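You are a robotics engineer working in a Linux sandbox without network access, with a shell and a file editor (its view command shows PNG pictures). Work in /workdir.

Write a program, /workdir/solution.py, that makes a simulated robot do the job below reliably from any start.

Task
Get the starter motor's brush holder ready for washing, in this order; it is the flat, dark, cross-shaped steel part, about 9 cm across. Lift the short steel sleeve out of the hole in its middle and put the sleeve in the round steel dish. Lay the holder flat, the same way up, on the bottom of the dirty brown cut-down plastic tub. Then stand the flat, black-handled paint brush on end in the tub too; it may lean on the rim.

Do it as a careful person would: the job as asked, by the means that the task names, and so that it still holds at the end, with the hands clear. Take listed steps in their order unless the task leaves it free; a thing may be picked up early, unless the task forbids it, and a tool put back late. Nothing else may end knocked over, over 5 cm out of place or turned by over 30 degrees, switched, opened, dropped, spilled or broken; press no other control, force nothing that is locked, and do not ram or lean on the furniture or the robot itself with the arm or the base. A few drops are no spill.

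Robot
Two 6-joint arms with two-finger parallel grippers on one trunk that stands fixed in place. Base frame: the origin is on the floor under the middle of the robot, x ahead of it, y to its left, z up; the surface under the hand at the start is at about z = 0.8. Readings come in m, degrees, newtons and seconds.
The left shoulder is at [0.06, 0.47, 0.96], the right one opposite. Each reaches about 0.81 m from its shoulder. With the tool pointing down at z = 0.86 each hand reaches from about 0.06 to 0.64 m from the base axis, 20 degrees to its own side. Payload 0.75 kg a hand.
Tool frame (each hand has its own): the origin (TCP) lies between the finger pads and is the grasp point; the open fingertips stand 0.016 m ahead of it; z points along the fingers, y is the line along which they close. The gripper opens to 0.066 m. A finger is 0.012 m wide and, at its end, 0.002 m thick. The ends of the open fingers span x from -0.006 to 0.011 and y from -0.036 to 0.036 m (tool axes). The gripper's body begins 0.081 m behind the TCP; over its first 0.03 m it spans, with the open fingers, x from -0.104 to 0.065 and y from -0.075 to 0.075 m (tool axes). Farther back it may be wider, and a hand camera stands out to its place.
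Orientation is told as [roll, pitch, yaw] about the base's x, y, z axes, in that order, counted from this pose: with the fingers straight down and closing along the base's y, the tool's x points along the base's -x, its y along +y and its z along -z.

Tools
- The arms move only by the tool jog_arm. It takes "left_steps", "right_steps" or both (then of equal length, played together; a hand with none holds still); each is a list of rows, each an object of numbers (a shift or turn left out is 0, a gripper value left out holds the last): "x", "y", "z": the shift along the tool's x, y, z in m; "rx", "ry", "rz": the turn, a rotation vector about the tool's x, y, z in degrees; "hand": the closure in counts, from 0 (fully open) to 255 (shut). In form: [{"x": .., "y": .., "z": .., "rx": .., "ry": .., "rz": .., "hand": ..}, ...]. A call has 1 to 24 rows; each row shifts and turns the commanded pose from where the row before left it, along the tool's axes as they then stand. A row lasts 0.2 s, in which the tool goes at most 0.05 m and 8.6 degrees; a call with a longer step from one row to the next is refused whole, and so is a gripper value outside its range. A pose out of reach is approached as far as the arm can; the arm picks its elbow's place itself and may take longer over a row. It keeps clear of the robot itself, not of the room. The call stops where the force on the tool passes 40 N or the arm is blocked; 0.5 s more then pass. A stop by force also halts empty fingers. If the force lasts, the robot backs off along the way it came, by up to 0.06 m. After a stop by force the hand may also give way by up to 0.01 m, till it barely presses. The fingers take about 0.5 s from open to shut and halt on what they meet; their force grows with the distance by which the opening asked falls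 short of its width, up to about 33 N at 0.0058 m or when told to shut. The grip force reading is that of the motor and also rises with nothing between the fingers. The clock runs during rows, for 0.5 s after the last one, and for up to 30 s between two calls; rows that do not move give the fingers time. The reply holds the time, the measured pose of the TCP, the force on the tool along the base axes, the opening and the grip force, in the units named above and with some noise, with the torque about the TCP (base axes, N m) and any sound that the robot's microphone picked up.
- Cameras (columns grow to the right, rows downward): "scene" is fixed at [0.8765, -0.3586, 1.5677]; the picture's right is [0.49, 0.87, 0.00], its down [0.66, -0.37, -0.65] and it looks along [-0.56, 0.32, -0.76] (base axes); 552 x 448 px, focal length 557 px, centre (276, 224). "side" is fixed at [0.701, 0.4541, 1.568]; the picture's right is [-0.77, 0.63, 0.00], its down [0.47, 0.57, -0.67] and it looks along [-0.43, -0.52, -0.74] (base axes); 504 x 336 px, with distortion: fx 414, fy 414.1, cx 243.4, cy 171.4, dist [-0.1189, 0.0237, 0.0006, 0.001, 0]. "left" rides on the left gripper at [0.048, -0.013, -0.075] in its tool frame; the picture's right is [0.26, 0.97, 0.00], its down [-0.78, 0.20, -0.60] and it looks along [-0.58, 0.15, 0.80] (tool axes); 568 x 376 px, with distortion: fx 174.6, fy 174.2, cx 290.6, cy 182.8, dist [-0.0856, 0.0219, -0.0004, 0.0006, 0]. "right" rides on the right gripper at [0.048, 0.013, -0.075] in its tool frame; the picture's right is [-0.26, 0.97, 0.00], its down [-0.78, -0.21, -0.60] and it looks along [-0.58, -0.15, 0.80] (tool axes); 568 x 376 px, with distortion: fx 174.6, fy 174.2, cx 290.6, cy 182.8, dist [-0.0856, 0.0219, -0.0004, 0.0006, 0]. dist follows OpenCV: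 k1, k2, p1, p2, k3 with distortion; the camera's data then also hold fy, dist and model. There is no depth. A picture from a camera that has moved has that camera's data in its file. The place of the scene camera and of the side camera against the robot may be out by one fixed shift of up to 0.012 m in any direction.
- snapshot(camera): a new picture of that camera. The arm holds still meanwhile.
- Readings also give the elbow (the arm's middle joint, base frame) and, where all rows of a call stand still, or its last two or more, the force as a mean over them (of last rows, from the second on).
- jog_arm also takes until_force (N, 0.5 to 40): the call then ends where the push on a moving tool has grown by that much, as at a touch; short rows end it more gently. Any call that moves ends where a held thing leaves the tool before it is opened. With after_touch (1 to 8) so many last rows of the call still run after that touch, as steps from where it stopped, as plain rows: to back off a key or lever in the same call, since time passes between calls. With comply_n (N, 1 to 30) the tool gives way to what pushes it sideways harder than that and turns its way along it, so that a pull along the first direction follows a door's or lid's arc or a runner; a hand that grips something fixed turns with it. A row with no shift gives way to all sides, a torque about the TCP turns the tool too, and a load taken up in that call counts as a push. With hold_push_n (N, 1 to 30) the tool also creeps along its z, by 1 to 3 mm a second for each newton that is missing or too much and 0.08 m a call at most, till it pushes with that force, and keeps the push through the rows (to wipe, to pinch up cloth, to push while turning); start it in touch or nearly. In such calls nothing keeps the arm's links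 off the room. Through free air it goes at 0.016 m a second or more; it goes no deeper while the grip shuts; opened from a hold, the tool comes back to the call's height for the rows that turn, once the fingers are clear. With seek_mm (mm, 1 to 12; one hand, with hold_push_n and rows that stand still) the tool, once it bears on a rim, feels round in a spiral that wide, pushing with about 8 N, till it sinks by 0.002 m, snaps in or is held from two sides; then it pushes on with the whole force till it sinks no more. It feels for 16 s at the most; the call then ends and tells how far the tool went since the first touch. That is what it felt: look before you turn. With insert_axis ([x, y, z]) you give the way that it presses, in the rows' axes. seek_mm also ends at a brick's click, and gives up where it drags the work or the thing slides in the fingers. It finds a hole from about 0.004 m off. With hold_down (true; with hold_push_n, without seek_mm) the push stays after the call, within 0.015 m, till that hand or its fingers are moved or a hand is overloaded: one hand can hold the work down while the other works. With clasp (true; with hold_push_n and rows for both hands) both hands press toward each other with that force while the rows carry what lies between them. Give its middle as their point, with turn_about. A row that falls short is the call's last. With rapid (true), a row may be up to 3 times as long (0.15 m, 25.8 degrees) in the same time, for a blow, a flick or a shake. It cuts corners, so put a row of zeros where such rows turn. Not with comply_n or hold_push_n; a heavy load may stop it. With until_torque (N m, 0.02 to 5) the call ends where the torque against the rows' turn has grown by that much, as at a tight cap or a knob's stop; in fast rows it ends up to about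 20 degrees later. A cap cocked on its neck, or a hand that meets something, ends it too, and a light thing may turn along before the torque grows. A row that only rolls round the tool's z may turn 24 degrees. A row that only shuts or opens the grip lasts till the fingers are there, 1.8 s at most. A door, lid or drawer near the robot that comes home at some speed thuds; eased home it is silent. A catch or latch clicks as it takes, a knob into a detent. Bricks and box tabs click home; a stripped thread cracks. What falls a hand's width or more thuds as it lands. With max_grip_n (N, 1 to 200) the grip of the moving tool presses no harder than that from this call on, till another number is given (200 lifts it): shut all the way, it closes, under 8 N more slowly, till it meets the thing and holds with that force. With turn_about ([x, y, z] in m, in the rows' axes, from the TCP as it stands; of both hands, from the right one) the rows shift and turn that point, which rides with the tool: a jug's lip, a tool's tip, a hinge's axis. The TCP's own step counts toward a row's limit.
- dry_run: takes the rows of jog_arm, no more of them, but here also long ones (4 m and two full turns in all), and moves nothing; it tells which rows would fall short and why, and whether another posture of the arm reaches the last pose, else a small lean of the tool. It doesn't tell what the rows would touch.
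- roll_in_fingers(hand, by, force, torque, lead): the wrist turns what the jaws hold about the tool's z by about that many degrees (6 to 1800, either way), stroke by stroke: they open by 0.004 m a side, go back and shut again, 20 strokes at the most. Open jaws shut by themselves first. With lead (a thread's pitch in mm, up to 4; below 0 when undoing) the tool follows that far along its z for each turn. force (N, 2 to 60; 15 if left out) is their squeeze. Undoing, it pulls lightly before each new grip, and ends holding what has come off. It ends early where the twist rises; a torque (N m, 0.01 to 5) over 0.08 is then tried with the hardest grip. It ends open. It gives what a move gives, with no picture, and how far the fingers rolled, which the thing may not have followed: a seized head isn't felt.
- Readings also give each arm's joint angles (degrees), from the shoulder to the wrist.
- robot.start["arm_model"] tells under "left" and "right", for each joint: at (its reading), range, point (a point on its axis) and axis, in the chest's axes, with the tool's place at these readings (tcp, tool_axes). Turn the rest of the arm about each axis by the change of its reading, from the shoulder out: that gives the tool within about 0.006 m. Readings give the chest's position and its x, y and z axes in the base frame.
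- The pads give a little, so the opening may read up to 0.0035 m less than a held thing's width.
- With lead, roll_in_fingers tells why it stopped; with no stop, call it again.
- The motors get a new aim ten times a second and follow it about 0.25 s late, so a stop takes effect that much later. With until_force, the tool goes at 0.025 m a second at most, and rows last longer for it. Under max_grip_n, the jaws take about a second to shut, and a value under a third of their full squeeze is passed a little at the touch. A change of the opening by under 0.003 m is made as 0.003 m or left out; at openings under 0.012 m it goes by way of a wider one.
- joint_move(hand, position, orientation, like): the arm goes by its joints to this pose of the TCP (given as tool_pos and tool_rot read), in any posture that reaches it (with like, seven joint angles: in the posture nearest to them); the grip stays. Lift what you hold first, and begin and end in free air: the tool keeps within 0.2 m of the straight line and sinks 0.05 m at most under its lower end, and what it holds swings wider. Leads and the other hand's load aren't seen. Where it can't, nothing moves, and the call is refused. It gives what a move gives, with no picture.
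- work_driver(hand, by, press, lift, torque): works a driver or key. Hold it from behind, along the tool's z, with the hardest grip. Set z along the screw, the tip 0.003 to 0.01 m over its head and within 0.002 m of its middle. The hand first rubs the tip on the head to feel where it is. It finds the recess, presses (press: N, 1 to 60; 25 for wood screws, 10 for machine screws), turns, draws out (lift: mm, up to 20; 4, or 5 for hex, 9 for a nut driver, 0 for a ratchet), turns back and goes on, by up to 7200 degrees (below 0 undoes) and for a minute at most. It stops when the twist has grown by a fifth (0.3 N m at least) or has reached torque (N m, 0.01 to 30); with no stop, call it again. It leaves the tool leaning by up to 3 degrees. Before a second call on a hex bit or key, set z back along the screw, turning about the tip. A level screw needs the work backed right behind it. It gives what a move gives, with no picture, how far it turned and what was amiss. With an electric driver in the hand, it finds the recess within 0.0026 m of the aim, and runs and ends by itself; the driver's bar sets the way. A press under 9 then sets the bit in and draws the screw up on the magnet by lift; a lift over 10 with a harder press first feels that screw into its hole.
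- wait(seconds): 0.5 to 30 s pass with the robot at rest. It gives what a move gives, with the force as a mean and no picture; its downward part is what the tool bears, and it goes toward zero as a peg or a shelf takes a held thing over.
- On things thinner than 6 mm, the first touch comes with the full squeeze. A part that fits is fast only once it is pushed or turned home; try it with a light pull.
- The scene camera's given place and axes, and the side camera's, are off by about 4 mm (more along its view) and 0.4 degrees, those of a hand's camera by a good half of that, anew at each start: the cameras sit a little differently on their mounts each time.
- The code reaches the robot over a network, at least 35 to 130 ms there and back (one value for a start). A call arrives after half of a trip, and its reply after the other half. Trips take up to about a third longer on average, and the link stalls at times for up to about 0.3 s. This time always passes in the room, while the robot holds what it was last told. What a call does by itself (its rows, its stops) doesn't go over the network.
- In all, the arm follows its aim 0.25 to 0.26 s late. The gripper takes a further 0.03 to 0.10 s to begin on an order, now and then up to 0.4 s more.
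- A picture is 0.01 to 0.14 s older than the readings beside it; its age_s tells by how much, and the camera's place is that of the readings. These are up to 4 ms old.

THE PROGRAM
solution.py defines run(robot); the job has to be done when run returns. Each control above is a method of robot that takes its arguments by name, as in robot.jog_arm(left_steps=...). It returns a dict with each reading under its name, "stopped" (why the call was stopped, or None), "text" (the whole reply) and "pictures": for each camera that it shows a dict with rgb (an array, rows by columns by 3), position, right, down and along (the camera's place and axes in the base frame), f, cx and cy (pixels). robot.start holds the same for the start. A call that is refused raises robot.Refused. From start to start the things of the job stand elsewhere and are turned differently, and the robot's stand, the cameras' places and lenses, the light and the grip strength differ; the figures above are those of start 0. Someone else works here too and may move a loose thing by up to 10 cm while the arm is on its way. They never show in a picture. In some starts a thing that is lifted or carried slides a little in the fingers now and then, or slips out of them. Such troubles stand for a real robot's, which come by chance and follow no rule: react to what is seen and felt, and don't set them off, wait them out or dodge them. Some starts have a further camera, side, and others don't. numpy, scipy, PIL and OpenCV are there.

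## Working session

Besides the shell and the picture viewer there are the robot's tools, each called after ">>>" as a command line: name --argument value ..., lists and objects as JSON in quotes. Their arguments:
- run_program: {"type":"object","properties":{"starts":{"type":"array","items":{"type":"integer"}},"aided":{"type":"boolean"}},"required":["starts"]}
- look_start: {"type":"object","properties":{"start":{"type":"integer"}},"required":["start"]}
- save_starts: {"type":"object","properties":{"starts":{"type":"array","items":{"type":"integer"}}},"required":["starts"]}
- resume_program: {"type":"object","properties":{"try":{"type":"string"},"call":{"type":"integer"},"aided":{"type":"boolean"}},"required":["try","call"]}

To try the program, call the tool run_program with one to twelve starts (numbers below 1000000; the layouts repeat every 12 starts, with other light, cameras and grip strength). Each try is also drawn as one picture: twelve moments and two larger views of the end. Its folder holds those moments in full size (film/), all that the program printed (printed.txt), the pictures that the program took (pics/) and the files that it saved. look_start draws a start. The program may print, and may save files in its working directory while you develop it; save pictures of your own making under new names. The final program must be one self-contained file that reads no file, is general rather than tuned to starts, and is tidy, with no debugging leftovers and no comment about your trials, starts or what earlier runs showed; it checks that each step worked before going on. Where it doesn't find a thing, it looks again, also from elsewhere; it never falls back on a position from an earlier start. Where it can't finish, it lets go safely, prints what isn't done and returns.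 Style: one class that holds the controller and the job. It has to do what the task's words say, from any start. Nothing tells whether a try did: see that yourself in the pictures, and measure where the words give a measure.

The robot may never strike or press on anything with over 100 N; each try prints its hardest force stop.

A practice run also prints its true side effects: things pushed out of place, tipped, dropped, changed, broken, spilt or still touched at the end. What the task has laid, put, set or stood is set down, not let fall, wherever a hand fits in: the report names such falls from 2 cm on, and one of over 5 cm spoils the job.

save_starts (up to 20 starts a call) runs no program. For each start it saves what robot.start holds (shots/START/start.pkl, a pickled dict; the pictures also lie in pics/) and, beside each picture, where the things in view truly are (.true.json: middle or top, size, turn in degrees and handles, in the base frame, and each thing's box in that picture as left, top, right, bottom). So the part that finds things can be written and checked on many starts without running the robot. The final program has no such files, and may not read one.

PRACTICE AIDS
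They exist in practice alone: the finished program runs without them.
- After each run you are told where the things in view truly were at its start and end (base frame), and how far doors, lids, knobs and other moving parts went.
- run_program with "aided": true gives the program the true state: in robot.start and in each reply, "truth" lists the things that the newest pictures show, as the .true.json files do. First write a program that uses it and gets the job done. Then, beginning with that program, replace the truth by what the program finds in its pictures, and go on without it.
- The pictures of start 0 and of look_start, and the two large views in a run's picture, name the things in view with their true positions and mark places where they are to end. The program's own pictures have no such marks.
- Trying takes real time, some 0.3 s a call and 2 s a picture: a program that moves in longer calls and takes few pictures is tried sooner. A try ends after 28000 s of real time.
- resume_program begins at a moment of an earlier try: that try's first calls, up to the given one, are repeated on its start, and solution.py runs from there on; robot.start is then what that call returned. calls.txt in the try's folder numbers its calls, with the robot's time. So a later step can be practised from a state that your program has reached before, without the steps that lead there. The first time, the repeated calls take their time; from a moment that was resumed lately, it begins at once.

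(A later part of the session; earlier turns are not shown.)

```bash
cd /workdir && ls src dev && wc -l src/*.py && cat dev/build.sh && cat src/00_head.py src/10_init.py src/20_arm.py
```

```text
dev:
an1.py
an2.py
base.py
build.sh
clear.py
clear2.py
core.py
crop.py
dbg.py
e1.py
e10.py
e2.py
e3.py
e4.py
e5.py
e6.py
e7.py
e8.py
e9.py
fb.sh
fing.py
fitb.py
fitb2.py
fitf.py
fith.py
gr.sh
kin.py
lg.sh
lst.py
mnt.py
mont.py
probe.py
rv.py
scal.py
sm.sh
t_acr.py
t_cal.py
t_drift.py
t_end.py
t_end2.py
t_foot.py
t_hand.py
t_hand2.py
t_hand3.py
t_hand4.py
t_lag.py
t_lie.py
t_pitch.py
t_plan.py
t_rel.py
t_scene.py
t_stand.py
t_steps.py
t_survey.py
t_top.py
t_track.py
ts1.py
ts2.py
vis.py
zm.py

src:
00_head.py
10_init.py
20_arm.py
30_vision.py
40_plan.py
50_find.py
60_job.py
  155 src/00_head.py
   12 src/10_init.py
  163 src/20_arm.py
  203 src/30_vision.py
  115 src/40_plan.py
  117 src/50_find.py
  303 src/60_job.py
 1068 total
#!/bin/bash
# build.sh [dev [experiment file]]
cd /workdir; cat src/*.py > dev/core.py; if [ -n "$1" ]; then cat dev/core.py dev/dbg.py $2 > solution.py; else cp dev/core.py solution.py; fi
"""Get a starter motor's brush holder ready for washing.

The sleeve goes from the holder into the steel dish, the holder into the tub, and the paint
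brush is stood in the tub after it. Things are found by matching their edges: roughly in the
fixed cameras, then exactly in the camera of the hand that is about to touch them, which
cancels the error of that arm's readings. Poses are 4 x 4 matrices in the base frame, lengths
are in metres and angles in degrees. A hand's pose is that of the point between its finger tips.
"""
from collections import namedtuple
from itertools import chain, product
from types import SimpleNamespace

import cv2
import numpy as np
from scipy import ndimage
from scipy.spatial import distance
from scipy.spatial.transform import Rotation

TABLE = 0.8
BENCH = (0.20, 0.72, -0.52, 0.46)       # x and y range in which things are looked for
SIDE = {"left": -1, "right": 1}
JOINTS = [0, 1, 3, 4, 5, 6]             # the readings that belong to real joints
TIPS = np.array([0.0035, 0.0, 0.016])   # the finger tips in the tool frame
OPEN = 0.066
STRETCH = 0.599                         # the farthest that a wrist is taken from its shoulder
BEARABLE = 1.6                          # the most strain that a plan may have
DETOUR = 4.0                            # the strain that is worth setting a thing down to take it anew
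HOPELESS = 14.0                         # the strain from which nothing is tried
SURE, LIKELY = 1.35, 1.1                # the quality of a fit that finds a thing, and that follows it
LEANING = 20                            # from this slope on, a thing does not lie flat
STEEPEST = 35                           # the most that the brush may lean
ATTEMPTS = 8
# How far friction and weight leave each joint from its aim, when its angle grows and when it shrinks,
# and how much that changes for each metre that the wrist is held out.
LAG = np.array([[-0.2, -1.15, -0.45, -0.1, -0.1, -0.3], [0.0, -0.4, 0.3, 0.3, 0.4, 0.1]])
SAG = np.array([[0, 1.45, 0, 0, 0, 0], [0, 4.6, 0, 0, 0, 0]])

SLEEVE = SimpleNamespace(radius=0.015, wall=0.0026, height=0.018)
HOLDER = SimpleNamespace(outer=0.0368, half=0.0086, wall=0.0016, height=0.0128)
TUB = SimpleNamespace(radius=0.0555, height=0.074, floor=0.004, floor_radius=0.051)
DISH = SimpleNamespace(radius=0.0745, height=0.042, floor=0.0138, floor_radius=0.0626)
CUPS = {"tub": TUB, "dish": DISH}
BRUSH = SimpleNamespace(length=0.197, width=0.042, thickness=0.013)
FOOT_LIMIT = np.sqrt(TUB.floor_radius ** 2 - BRUSH.width ** 2 / 4)    # how far out the brush fits on the tub's floor
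RIM_LIMIT = 0.0495                      # and how far out at its rim
GRIP_OUT = 0.052                        # and how far out its grip is when it leans well
YAWS = {"sleeve": [0], "holder": range(-45, 45, 5), "tub": [0], "dish": [0], "brush": range(0, 360, 3)}


def shift(x=0.0, y=0.0, z=0.0):
    pose = np.eye(4)
    pose[:3, 3] = x, y, z
    return pose


def turn(axes, *angles):
    """Turns about the named axes, each about the axis as the turns before left it."""
    pose = np.eye(4)
    pose[:3, :3] = Rotation.from_euler(axes.upper(), np.squeeze(angles), degrees=True).as_matrix()
    return pose


def nudge(step):
    """The pose for a shift and a rotation vector."""
    pose = shift(*step[:3])
    pose[:3, :3] = Rotation.from_rotvec(step[3:], degrees=True).as_matrix()
    return pose


def between(first, second):
    """The shift and rotation vector from one pose to another, in the first one's axes."""
    change = np.linalg.inv(first) @ second
    return np.r_[change[:3, 3], Rotation.from_matrix(change[:3, :3]).as_rotvec(degrees=True)]


def apply(pose, points):
    return np.asarray(points) @ pose[:3, :3].T + pose[:3, 3]


def bearing(vector):
    return np.degrees(np.arctan2(vector[1], vector[0]))


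def wrap(angle):
    return (angle + 180) % 360 - 180


def slope(pose):
    """How far a pose's z axis is from upright."""
    return np.degrees(np.arccos(np.clip(pose[2, 2], -1, 1)))


def level(pose, height=0.0):
    """The pose made upright, at a height over the table."""
    return shift(*pose[:2, 3], TABLE + height) @ turn("z", bearing(pose[:2, 0]))


def apart(first, second):
    """The level distance between two poses."""
    return np.hypot(*(first[:2, 3] - second[:2, 3]))


def pointing(tilt, roll=0):
    """A hand that points down, with its fingers swung toward +x by tilt and rolled about themselves."""
    return turn("yz", 180 - tilt, roll)


def standing(out, height, lean, face=0):
    """The brush with its foot in the tub, so far out along x and up from the floor, leaning toward +x."""
    foot = shift(out, 0, TUB.floor + height) @ turn("yzy", lean, face, 90)
    return foot @ shift(-BRUSH.length / 2, 0, -BRUSH.thickness / 2)


def grid(xs, ys, zs):
    return np.stack(np.meshgrid(xs, ys, zs), -1).reshape(-1, 3)


def line(start, end, count, width=0.0):
    """Samples of an edge, as rows of point, direction and width (above 0 for a bright strip)."""
    start, end = np.array(start, float), np.array(end, float)
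    along = (end - start) / np.linalg.norm(end - start)
    return np.array([np.r_[point, along, width] for point in np.linspace(start, end, count)])


def ring(radius, height, count, width=0.0):
    angles = np.linspace(0, 2 * np.pi, count, endpoint=False)
    return np.array([[radius * np.cos(a), radius * np.sin(a), height, -np.sin(a), np.cos(a), 0, width]
                     for a in angles])


def placed(pose, edges):
    return np.c_[apply(pose, edges[:, :3]), edges[:, 3:6] @ pose[:3, :3].T, edges[:, 6]]


# Points that enclose each thing.
OUTLINES = {
    "sleeve": grid((-0.015, 0.015), (-0.015, 0.015), (0, SLEEVE.height)),
    "holder": grid((-0.037, 0, 0.037), (-0.037, 0, 0.037), 0),
    "brush": grid(np.linspace(-0.0985, 0.0985, 12), (-0.021, 0.021), 0.0065),
    "tub": ring(TUB.radius, TUB.height, 16)[:, :3],
    "dish": ring(DISH.radius, DISH.height, 16)[:, :3],
}


# A step puts the thing name into the cup goal: by one of its grasps, along one of its ways, which place follows.
# It is checked from an outlook (height of the point looked at, elevation, distance) by find and is_right.
Step = namedtuple("Step", "name goal grasps ways place outlook find is_right")


class Setback(Exception):
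    """An attempt at a step went wrong, and another may be made."""


class WashJob:
    """Controls both arms and does the job."""

    def __init__(self, robot):
        self.robot = robot
        self.reading = robot.start
        self.shapes = self.make_shapes()
        self.arms = {name: self.make_arm(name) for name in SIDE}
        self.cameras = list(robot.start["pictures"])
        self.places = {}        # the pose in which each thing was last seen
        self.lost = {"dish", "tub", "holder", "brush"}      # the things that have to be looked for
        self.bench = []         # points at which things were seen to lie on the bench
        self.load = None        # what a hand holds, and how
        self.inside = {}        # the pose of each thing that was seen in a cup, seen from that cup

    # ---------------------------------------------------------------- arms

    def call(self, control, **arguments):
        try:
            return control(**arguments)
        except self.robot.Refused as refusal:
            raise Setback(f"a call was refused: {refusal}") from refusal

    def make_arm(self, name):
        """An arm's measures and limits, the aim of its joints and the mount of its camera."""
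        start = self.robot.start
        model = start["arm_model"][name]
        shoulder, elbow, wrist = (np.array(model["point"][i]) for i in (1, 3, 5))
        upper = np.linalg.norm(elbow - shoulder)
        arm = SimpleNamespace(
            name=name, side=SIDE[name], shoulder=shoulder + start["chest position"], upper=upper,
            crank=np.degrees(np.arccos((elbow - shoulder)[2] / upper)) - model["at"][1],
            fore=np.linalg.norm(wrist - elbow),
            to_tips=TIPS + [0, 0, np.linalg.norm(model["tcp"] - wrist)],
            limits=np.array(model["range"])[JOINTS], lag=LAG.copy(), parked=False)
        arm.aim = self.joints(arm)
        arm.given_mount = np.linalg.inv(self.hand(arm)) @ self.camera_pose(start["pictures"][name])
        arm.mount = arm.given_mount.copy()
        arm.points = self.hand_points(arm)
        return arm

    def hand(self, arm):
        """The hand's pose as it is read."""
        roll, pitch, yaw = self.reading[f"{arm.name}_tool_rot"]
        return shift(*self.reading[f"{arm.name}_tool_pos"]) @ turn("zyx", yaw, pitch, roll) \
            @ turn("y", 180) @ shift(*TIPS)

    def joints(self, arm):
        return np.array(self.reading[f"{arm.name}_joint angles"], float)[JOINTS]

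    def width(self, arm):
        return self.reading[f"{arm.name}_width"]

    @staticmethod
    def forward(arm, q):
        """The hand pose for these joint angles."""
        waist = shift(*arm.shoulder) @ turn("z", arm.side * q[0])
        elbow = waist @ turn("y", q[1] + arm.crank) @ shift(z=arm.upper) @ turn("y", q[2] - arm.crank)
        return elbow @ shift(z=arm.fore) @ turn("zyz", arm.side * q[3], q[4], arm.side * q[5]) \
            @ shift(*arm.to_tips)

    @staticmethod
    def inverse(arm, pose):
        """The joint angles for a hand pose, elbow up; beyond its reach the arm is stretched."""
        wrist = apply(pose, -arm.to_tips) - arm.shoulder
        cosine = (wrist @ wrist - arm.upper ** 2 - arm.fore ** 2) / (2 * arm.upper * arm.fore)
        bend = np.arccos(np.clip(cosine, -1, 1))
        upper = np.arctan2(np.hypot(*wrist[:2]), wrist[2]) \
            - np.arctan2(arm.fore * np.sin(bend), arm.upper + arm.fore * np.cos(bend))
        upper, bend = np.degrees([upper, bend])
        rest = turn("zy", bearing(wrist), upper + bend).T @ pose
        return np.array([arm.side * bearing(wrist), upper - arm.crank, bend + arm.crank,
                         arm.side * bearing(rest[:2, 2]), slope(rest),
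                         arm.side * bearing([-rest[2, 0], rest[2, 1]])])

    @staticmethod
    def stretch(arm, pose):
        """How far the wrist is from the shoulder at a hand pose."""
        return np.linalg.norm(apply(pose, -arm.to_tips) - arm.shoulder)

    def within_reach(self, arm, pose):
        """The pose, leaned about the finger tips as far as the arm needs to get there."""
        for _ in range(50):
            if self.stretch(arm, pose) <= STRETCH:
                break
            axis = np.cross(arm.to_tips, apply(np.linalg.inv(pose), arm.shoulder))
            pose = pose @ nudge(np.r_[0, 0, 0, -0.5 * axis / np.linalg.norm(axis)])
        return pose

    def drive(self, arm, path, opening=None, touching=False, **options):
        """Lead the joints along a path, each aimed ahead by what its friction holds it back."""
        before = self.joints(arm)
        path = np.unwrap(np.vstack([before, path]), period=360, axis=0)
        path = np.clip(path, arm.limits[:, 0] + 1, arm.limits[:, 1] - 1)
        way, aims = np.zeros(6), []
        for index in range(1, len(path)):
            ahead = path[min(index + 1, len(path) - 1)] - path[index - 1]
            way = np.where(np.abs(ahead) > 0.06, np.sign(ahead), way)
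            wrist = apply(self.forward(arm, path[index]), -arm.to_tips) - arm.shoulder
            lags = arm.lag + SAG * np.hypot(*wrist[:2])
            lag = lags.mean(0) + way * (lags[0] - lags[1]) / 2
            aims += [path[index] - lag] if aims else [before - lag, path[index] - lag]
        self.send(arm, aims + aims[-1:], opening, **options)
        if not touching:
            after = self.joints(arm)
            moved = ((after - before) * way > 0.15) & (np.abs(after - path[-1]) < 2)
            arm.lag += 0.5 * (after - arm.aim - lags) * (moved & (way == [[1], [-1]]))
            arm.lag = np.clip(arm.lag, LAG - 0.8, LAG + 0.8)

    def send(self, arm, aims, opening=None, **options):
        """Turn joint aims into rows of jog_arm and play them."""
        rows, last = [], self.forward(arm, arm.aim) @ shift(*-TIPS)
        for aim in aims:
            goal = self.forward(arm, aim) @ shift(*-TIPS)
            step = between(last, goal)
            count = int(max(np.linalg.norm(step[:3]) / 0.048, np.linalg.norm(step[3:]) / 8.4)) + 1
            for left in range(count, 0, -1):
                step = between(last, goal) / left
                rows.append(dict(zip(("x", "y", "z", "rx", "ry", "rz"), map(float, step))))
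                last = last @ nudge(step)
        if opening is not None:
            rows[0]["hand"] = float(np.clip(255 * (1 - opening / OPEN), 0, 255))
        arm.aim, arm.parked = np.array(aims[-1]), False
        for first in range(0, len(rows), 24):
            self.reading = self.call(self.robot.jog_arm, **{f"{arm.name}_steps": rows[first:first + 24]}, **options)
            if self.reading["stopped"]:
                arm.aim = self.joints(arm)
                raise Setback(f"the {arm.name} arm was stopped: {self.reading['stopped']}")

    def fingers(self, arm, opening, **options):
        """Stop pressing on whatever the hand touches, then move the fingers."""
        self.drive(arm, [self.joints(arm)], touching=True)
        self.send(arm, [arm.aim] * 7, opening, **options)

    def straight(self, arm, goal, pace=0.02, **options):
        """Move the hand along a straight line, by pace in each row."""
        start = self.forward(arm, self.joints(arm))
        step = between(start, self.within_reach(arm, goal))
        count = int(max(np.linalg.norm(step[:3]) / pace, np.linalg.norm(step[3:]) / 5)) + 1
        path = [self.inverse(arm, start @ nudge(step * k / count)) for k in range(1, count + 1)]
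        self.drive(arm, path, **options)

    def swing(self, arm, goal, pace=0.03, **options):
        """Move the hand with all joints turning evenly, raised wherever it would pass too low."""
        start, end = self.joints(arm), self.inverse(arm, self.within_reach(arm, goal))
        poses = [self.forward(arm, q) for q in np.linspace(start, end, 7)]
        steps = np.array([between(a, b) for a, b in zip(poses, poses[1:])])
        count = int(6 * max(np.linalg.norm(steps[:, :3], axis=1).max() / pace,
                            np.linalg.norm(steps[:, 3:], axis=1).max() / 7.5)) + 1
        path = np.linspace(start, end, count + 1)
        for q in path[:-1]:
            for _ in range(40):
                if self.headroom(arm, self.forward(arm, q)) >= 0:
                    break
                q[1] -= 0.4
        self.drive(arm, path, **options)

    def rise(self, arm):
        """Lift the hand straight up till it is free to swing."""
        for _ in range(3):
            hand = self.hand(arm)
            lack = -self.headroom(arm, hand)
            if lack > 0.003:
                self.straight(arm, shift(z=lack + 0.004) @ hand, pace=0.01, touching=True)

    def park(self, arm):
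        """Take a hand out of the way of the other one and of the fixed cameras."""
        if not arm.parked:
            self.swing(arm, shift(0.28, -0.40 * arm.side, 1.03) @ turn("z", 15 * arm.side) @ pointing(0), pace=0.04)
            arm.parked = True

    def bring(self, arm, goal, **options):
        """Swing one hand to a pose, with the other one out of its way."""
        for other in self.arms.values():
            if other is not arm:
                self.park(other)
        self.swing(arm, goal, **options)
```

```bash
cd /workdir && cat src/60_job.py
```

```text
    # ---------------------------------------------------------------- handling

    def pick(self, step, prospects):
        """Close in on a thing, looking again at each stage, then grip it and lift it."""
        name, mark = step.name, self.mark(step.name)
        cost, arm, side, grasp = self.best_grasp(self.resting(mark), prospects)
        if cost > HOPELESS:
            raise Setback(f"neither hand can get at the {name}")
        self.places[mark] = self.resting(mark) @ turn("z", side)
        self.bring(arm, self.places[mark] @ grasp.stages[0], opening=grasp.opening)
        self.track(arm, mark)
        for stage, pace in zip(grasp.stages[1:], (0.012, 0.006)):
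            self.straight(arm, self.places[mark] @ stage, pace)
            self.track(arm, mark)
        place = self.places[mark].copy()
        place[2, 3] = max(place[2, 3], TABLE - 0.007)       # a thing seen lower than this is seen wrongly
        self.straight(arm, place @ grasp.pose, 0.003, touching=True)
        self.fingers(arm, 0, max_grip_n=25)
        self.places[name] = place
        if abs(self.width(arm) - grasp.width) > 0.003:
            self.lost.add(name)
            self.fingers(arm, min(self.width(arm) + 0.008, grasp.opening))
            raise Setback(f"the fingers missed the {name}")
        self.load = SimpleNamespace(name=name, arm=arm, grasp=grasp, pose=np.linalg.inv(grasp.pose))
        self.carry(shift(z=0.03) @ place @ shift(x=0.03 * min(place[2, 0], 0)), 0.004, touching=True)
        self.rise(arm)

    def mark(self, name):
        """What is looked at to find a thing: until it is taken out, the sleeve goes with the holder."""
        return "holder" if name == "sleeve" and name not in self.places else name

    def check_load(self):
        """It is a setback if the fingers have closed farther than the held thing would let them."""
        load = self.load
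        if self.width(load.arm) < load.grasp.width - 0.004:
            self.load = None
            self.places[load.name] = level(self.hand(load.arm) @ load.pose)
            self.lost.add(load.name)
            raise Setback(f"the {load.name} slipped out of the fingers")

    def carry(self, pose, pace=None, **options):
        """Take the held thing to a pose: by a swing, or straight at a given pace."""
        arm, goal = self.load.arm, pose @ np.linalg.inv(self.load.pose)
        if pace:
            self.straight(arm, goal, pace, **options)
        else:
            self.bring(arm, goal)
        self.check_load()

    def touch_down(self, place, pose):
        """Lower the held thing to a pose on a place till it is borne; gives the place at the height that was felt."""
        for depth in (0.005, 0.01, 0.015):
            self.carry(shift(z=-depth) @ place @ pose, 0.003, touching=True)
            height = (self.hand(self.load.arm) @ self.load.pose - place @ pose)[2, 3]
            if height + depth > 0.003:
                break
        return shift(z=height) @ place

    def release(self, opening):
        load, self.load = self.load, None
        self.places[load.name] = self.hand(load.arm) @ load.pose
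        self.lost.add(load.name)
        self.fingers(load.arm, opening)

    def set_aside(self, prospects=()):
        """Set the held thing down on a free part of the bench, where it can be taken in a better grasp."""
        arm, grasp, name = self.load.arm, self.load.grasp, self.load.name
        options = []
        for crowding, spot in self.free_spots(name) or [(0, level(self.places[name]))]:
            poses = [spot @ shift(z=z) @ grasp.pose for z in (0, 0.06)]
            travel = np.abs(self.inverse(arm, poses[1]) - self.joints(arm)).max()
            detour = (travel / 100) ** 2 + 3 * apart(spot, self.places[name])
            options.append((crowding + self.strain(arm, poses) + detour, spot))
        options.sort(key=lambda option: option[0])
        wanted = [prospect for prospect in prospects if prospect[2] < 1]
        if wanted:
            options = [(cost + self.best_grasp(spot, wanted)[0], spot) for cost, spot in options[:80]]
        spot = min(options, key=lambda option: option[0])[1]
        self.carry(spot @ shift(z=0.06))
        self.carry(spot @ shift(z=-0.004), 0.004, touching=True)
        self.release(grasp.opening)
        self.lost.discard(name)
        self.rise(arm)

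    # ---------------------------------------------------------------- the sleeve

    @staticmethod
    def sleeve_grasps():
        """Across the sleeve, with the fingers in two of the holder's open channels."""
        return [SimpleNamespace(pose=shift(z=0.008) @ pointing(tilt, roll), sides=range(0, 360, 90),
                                stages=[shift(z=z) @ pointing(tilt, roll) for z in (0.09, 0.04, 0.024)],
                                opening=0.046, width=0.0297, bother=((tilt - 20) / 25) ** 2 + roll / 600)
                for tilt in (10, 20, 28, 36) for roll in (0, 180)]

    @staticmethod
    def sleeve_ways(grasp):
        """Straight down into the middle of the dish, with the hand on any side."""
        heights = (0.07, 0.028, DISH.floor - 0.002)
        return [(0, [turn("z", yaw) @ shift(z=z) for z in heights]) for yaw in range(0, 360, 20)]

    def place_sleeve(self, way):
        arm, grasp = self.load.arm, self.load.grasp
        self.carry(self.places["dish"] @ way[0])
        self.track(arm, "dish")
        self.carry(self.places["dish"] @ way[1], 0.01)
        self.track(arm, "dish")
        dish = self.places["dish"]
        self.carry(dish @ way[2], 0.004, touching=True)
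        self.release(grasp.opening)
        self.straight(arm, dish @ way[0] @ shift(z=0.01) @ grasp.pose, 0.01)

    # ---------------------------------------------------------------- the holder

    @staticmethod
    def holder_grasps():
        """Across the channel that lies ahead of the hand, with the finger tips down on the plate."""
        return [SimpleNamespace(pose=shift(0.028, 0, 0.002) @ pointing(tilt, roll), sides=range(0, 360, 90),
                                stages=[shift(0.028 - back * (roll > 0), 0, z) @ pointing(tilt, roll)
                                        for back, z in ((0.04, 0.095), (0.03, 0.05), (0.005, 0.024))],
                                opening=0.034, width=0.0166, bother=((tilt - 27) / 20) ** 2, tilt=tilt, roll=roll)
                for tilt in (20, 26, 30) for roll in (0, 180)]

    @staticmethod
    def holder_ways(grasp):
        """Down through the tub's mouth with the fingers in its middle; the camera has to be on top."""
        if not grasp.roll or grasp.tilt < 25:
            return []
        stages = ((-0.03, 0.1), (-0.006, 0.08), (0, 0.035), (0.007, 0.014), (0.01, -0.002))
        return [(0, [turn("z", yaw) @ shift(x, 0, TUB.floor + z) for x, z in stages]) for yaw in range(-90, 91, 5)]

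    def place_holder(self, way):
        arm, grasp = self.load.arm, self.load.grasp
        self.carry(self.places["tub"] @ way[0])
        self.track(arm, "tub")
        self.carry(self.places["tub"] @ way[1], 0.008)
        self.track(arm, "tub")
        tub = self.places["tub"]
        for pose, pace in zip(way[2:], (0.008, 0.005, 0.003)):
            self.carry(tub @ pose, pace, touching=pace < 0.008)
        self.release(0.024)
        self.straight(arm, tub @ way[-1] @ shift(z=0.03) @ grasp.pose, 0.005, touching=True)
        self.straight(arm, tub @ way[1] @ shift(z=0.02) @ grasp.pose, 0.01)
        self.straight(arm, tub @ way[0] @ shift(z=0.01) @ grasp.pose, 0.01)

    @staticmethod
    def lies_flat(pose):
        return abs(pose[2, 3] - TUB.floor) < 0.012 and slope(pose) < 10

    # ---------------------------------------------------------------- the brush

    @staticmethod
    def brush_grasps():
        """Across the handle, close to the head."""
        return [SimpleNamespace(pose=shift(-0.04, 0, 0.006) @ pointing(tilt, roll), sides=[0],
                                stages=[shift(-0.04 + (ahead if roll else -ahead), 0, z) @ pointing(tilt, roll)
                                        for ahead, z in ((0.03, 0.13), (0.02, 0.06), (0, 0.026))],
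                                opening=0.04, width=0.0132, bother=((tilt - 34) / 25) ** 2, tilt=tilt, roll=roll)
                for tilt, roll in [*product((-15, 8, 17, 26, 35), (0, 180)), (48, 0)]]

    def cramp(self, azimuth):
        """How ill the tub's side in this direction suits the brush's foot, which needs room between
        the wall and the holder, and should come to rest against two of the holder's arms."""
        holder = turn("z", -azimuth) @ self.inside["holder"]
        corners = np.vstack([apply(holder @ turn("z", side), grid(HOLDER.outer, (-HOLDER.half, HOLDER.half), 0))
                             for side in range(0, 360, 90)])
        room = FOOT_LIMIT - corners[np.abs(corners[:, 1]) < BRUSH.width / 2 + 0.008, 0].max()
        return (max(0.02 - room, 0) / 0.005) ** 2 + ((bearing(holder[:2, 0]) % 90 - 45) / 33) ** 4

    def brush_ways(self, grasp):
        """Bristles down along the wall to the floor, then across to the holder, which keeps them from
        sliding, till the brush leans toward the rim. It must not touch the rim, or the tub would tip.
        The camera has to be on the bristles' side to see the tub."""
        if not grasp.roll or grasp.tilt < 15:
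            return []
        dip = grasp.tilt - 43
        poses = [standing(*stage) for stage in ((0.022, 0.1, dip), (0.022, 0.03, dip), (0.046, 0.024, -5),
                                                (0.045, 0, -5), (0.02, 0, -5), (0.02, 0, 11))]

        def outside(out, aside, height, tilt):
            return shift(out, aside, height) @ turn("z", 180) @ pointing(tilt) @ np.linalg.inv(grasp.pose)

        ways = [[outside(0.07, aside, 0.23, 42), *poses, outside(0.155, 0, 0.19, 60)] for aside in (-0.085, 0.085)]
        return [(self.cramp(azimuth), [turn("z", azimuth) @ pose for pose in way])
                for way in ways for azimuth in range(0, 360, 10) if self.cramp(azimuth) < HOPELESS]

    def lean_out(self, pose):
        """Tilt the brush about its foot till the grip is seen over the tub's rim. That tells its true
        lean, however it sits in the fingers: less could let it fall back, more would tip the tub."""
        arm, foot = self.load.arm, shift(BRUSH.length / 2, 0, BRUSH.thickness / 2)
        lever = foot[0, 3] - self.load.grasp.pose[0, 3]
        self.carry(pose, 0.003, touching=True)
        for _ in range(4):
            if not self.sight(self.look(arm.name), "tub"):
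                return
            lack = GRIP_OUT - np.hypot(*between(self.places["tub"], self.hand(arm))[:2])
            if abs(lack) < 0.002:
                return
            pose = pose @ foot @ turn("y", np.clip(np.degrees(lack / lever), -4, 4)) @ np.linalg.inv(foot)
            self.carry(pose, 0.003, touching=True)

    def place_brush(self, way):
        arm, grasp = self.load.arm, self.load.grasp
        beside, over, inside, at_wall, by_wall, by_holder, leaning, clear = way
        self.carry(self.places["tub"] @ beside)
        self.track(arm, "tub")
        self.carry(self.places["tub"] @ over, 0.012)
        self.carry(self.places["tub"] @ inside, 0.008)
        self.track(arm, "tub")
        self.carry(self.places["tub"] @ at_wall, 0.003, touching=True)
        tub = self.touch_down(self.places["tub"], by_wall)
        for pose, height in ((by_wall, 0.005), (by_holder, 0.004), (by_holder, -0.002)):
            self.carry(tub @ shift(z=height) @ pose, 0.003, touching=True)
        self.lean_out(tub @ shift(z=0.002) @ leaning)
        self.release(grasp.opening)
        self.straight(arm, self.hand(arm) @ shift(z=-0.06), 0.008)
        self.straight(arm, tub @ clear @ grasp.pose, 0.01)

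    @staticmethod
    def stands_up(pose):
        return -pose[2, 0] > np.cos(np.radians(STEEPEST)) and pose[2, 3] > 0.46 * BRUSH.length

    # ---------------------------------------------------------------- the job

    def is_placed(self, step, arm=None):
        """Look whether a thing is in its place: with the hand that put it there, then from other sides."""
        name, cup = step.name, CUPS[step.goal]
        height, elevation, span = step.outlook
        point = apply(level(self.places[step.goal]), (0, 0, height))
        for view in chain([self.look(arm.name)] if arm else [], self.glances(point, elevation, span, 3)):
            if self.sight(view, step.goal):
                place = self.places[step.goal]
                self.hide_wall(view, place, cup)
                if self.accept(name, step.find(view, name, place, cup), LIKELY):
                    self.inside[name] = np.linalg.inv(place) @ self.places[name]
                    if step.is_right(self.inside[name]):
                        return True
        return False

    def attempt(self, step):
        """One try at a step, from whatever state the tries before it have left."""
        if self.load:
            self.check_load()
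        for arm in self.arms.values():
            self.rise(arm)
        self.locate(step.goal)
        prospects = self.prospects(step)
        if not self.load:
            if step.name in self.lost and step.name in self.places and self.is_placed(step):
                return
            self.locate(self.mark(step.name))
            self.pick(step, prospects)
        arm, grasp = self.load.arm, self.load.grasp
        if not any(other is arm and np.allclose(choice.pose, grasp.pose) and onward < DETOUR
                   for other, choice, onward in prospects):
            self.set_aside(prospects)
            raise Setback(f"the {step.name} has to be taken in another grasp")
        step.place(self.best_way(arm, step, grasp)[1])
        if not self.is_placed(step, arm):
            raise Setback(f"the {step.name} was not seen in its place")

    def achieve(self, action, *arguments):
        """Try something till it works, and tell if it did."""
        for _ in range(ATTEMPTS):
            try:
                action(*arguments)
                return True
            except Setback as setback:
                print(f"Setback: {setback}.")
        return False

    def withdraw(self):
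        """Set down what is still held, and take both hands clear."""
        for arm in self.arms.values():
            self.rise(arm)
        if self.load:
            self.set_aside()
        for arm in self.arms.values():
            self.park(arm)

    def work(self):
        """Find the things, take the steps in their order, and tell what could not be done."""
        start = self.robot.start["pictures"]
        for arm in self.arms.values():
            self.calibrate(arm, start[arm.name])
        views = [self.make_view(camera, start[camera]) for camera in self.cameras]
        for name in ("dish", "tub", "holder", "brush"):
            self.survey(views, name)
        steps = [Step("sleeve", "dish", self.sleeve_grasps, self.sleeve_ways, self.place_sleeve,
                      (0.02, 70, 0.2), self.find_lying, lambda pose: True),
                 Step("holder", "tub", self.holder_grasps, self.holder_ways, self.place_holder,
                      (0.04, 72, 0.17), self.find_lying, self.lies_flat),
                 Step("brush", "tub", self.brush_grasps, self.brush_ways, self.place_brush,
                      (0.1, 35, 0.26), self.find_standing, self.stands_up)]
        while steps and self.achieve(self.attempt, steps[0]):
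            steps.pop(0)
        self.achieve(self.withdraw)
        for step in steps:
            print(f"Not done: the {step.name} is not in its place in the {step.goal}.")


def run(robot):
    WashJob(robot).work()
```

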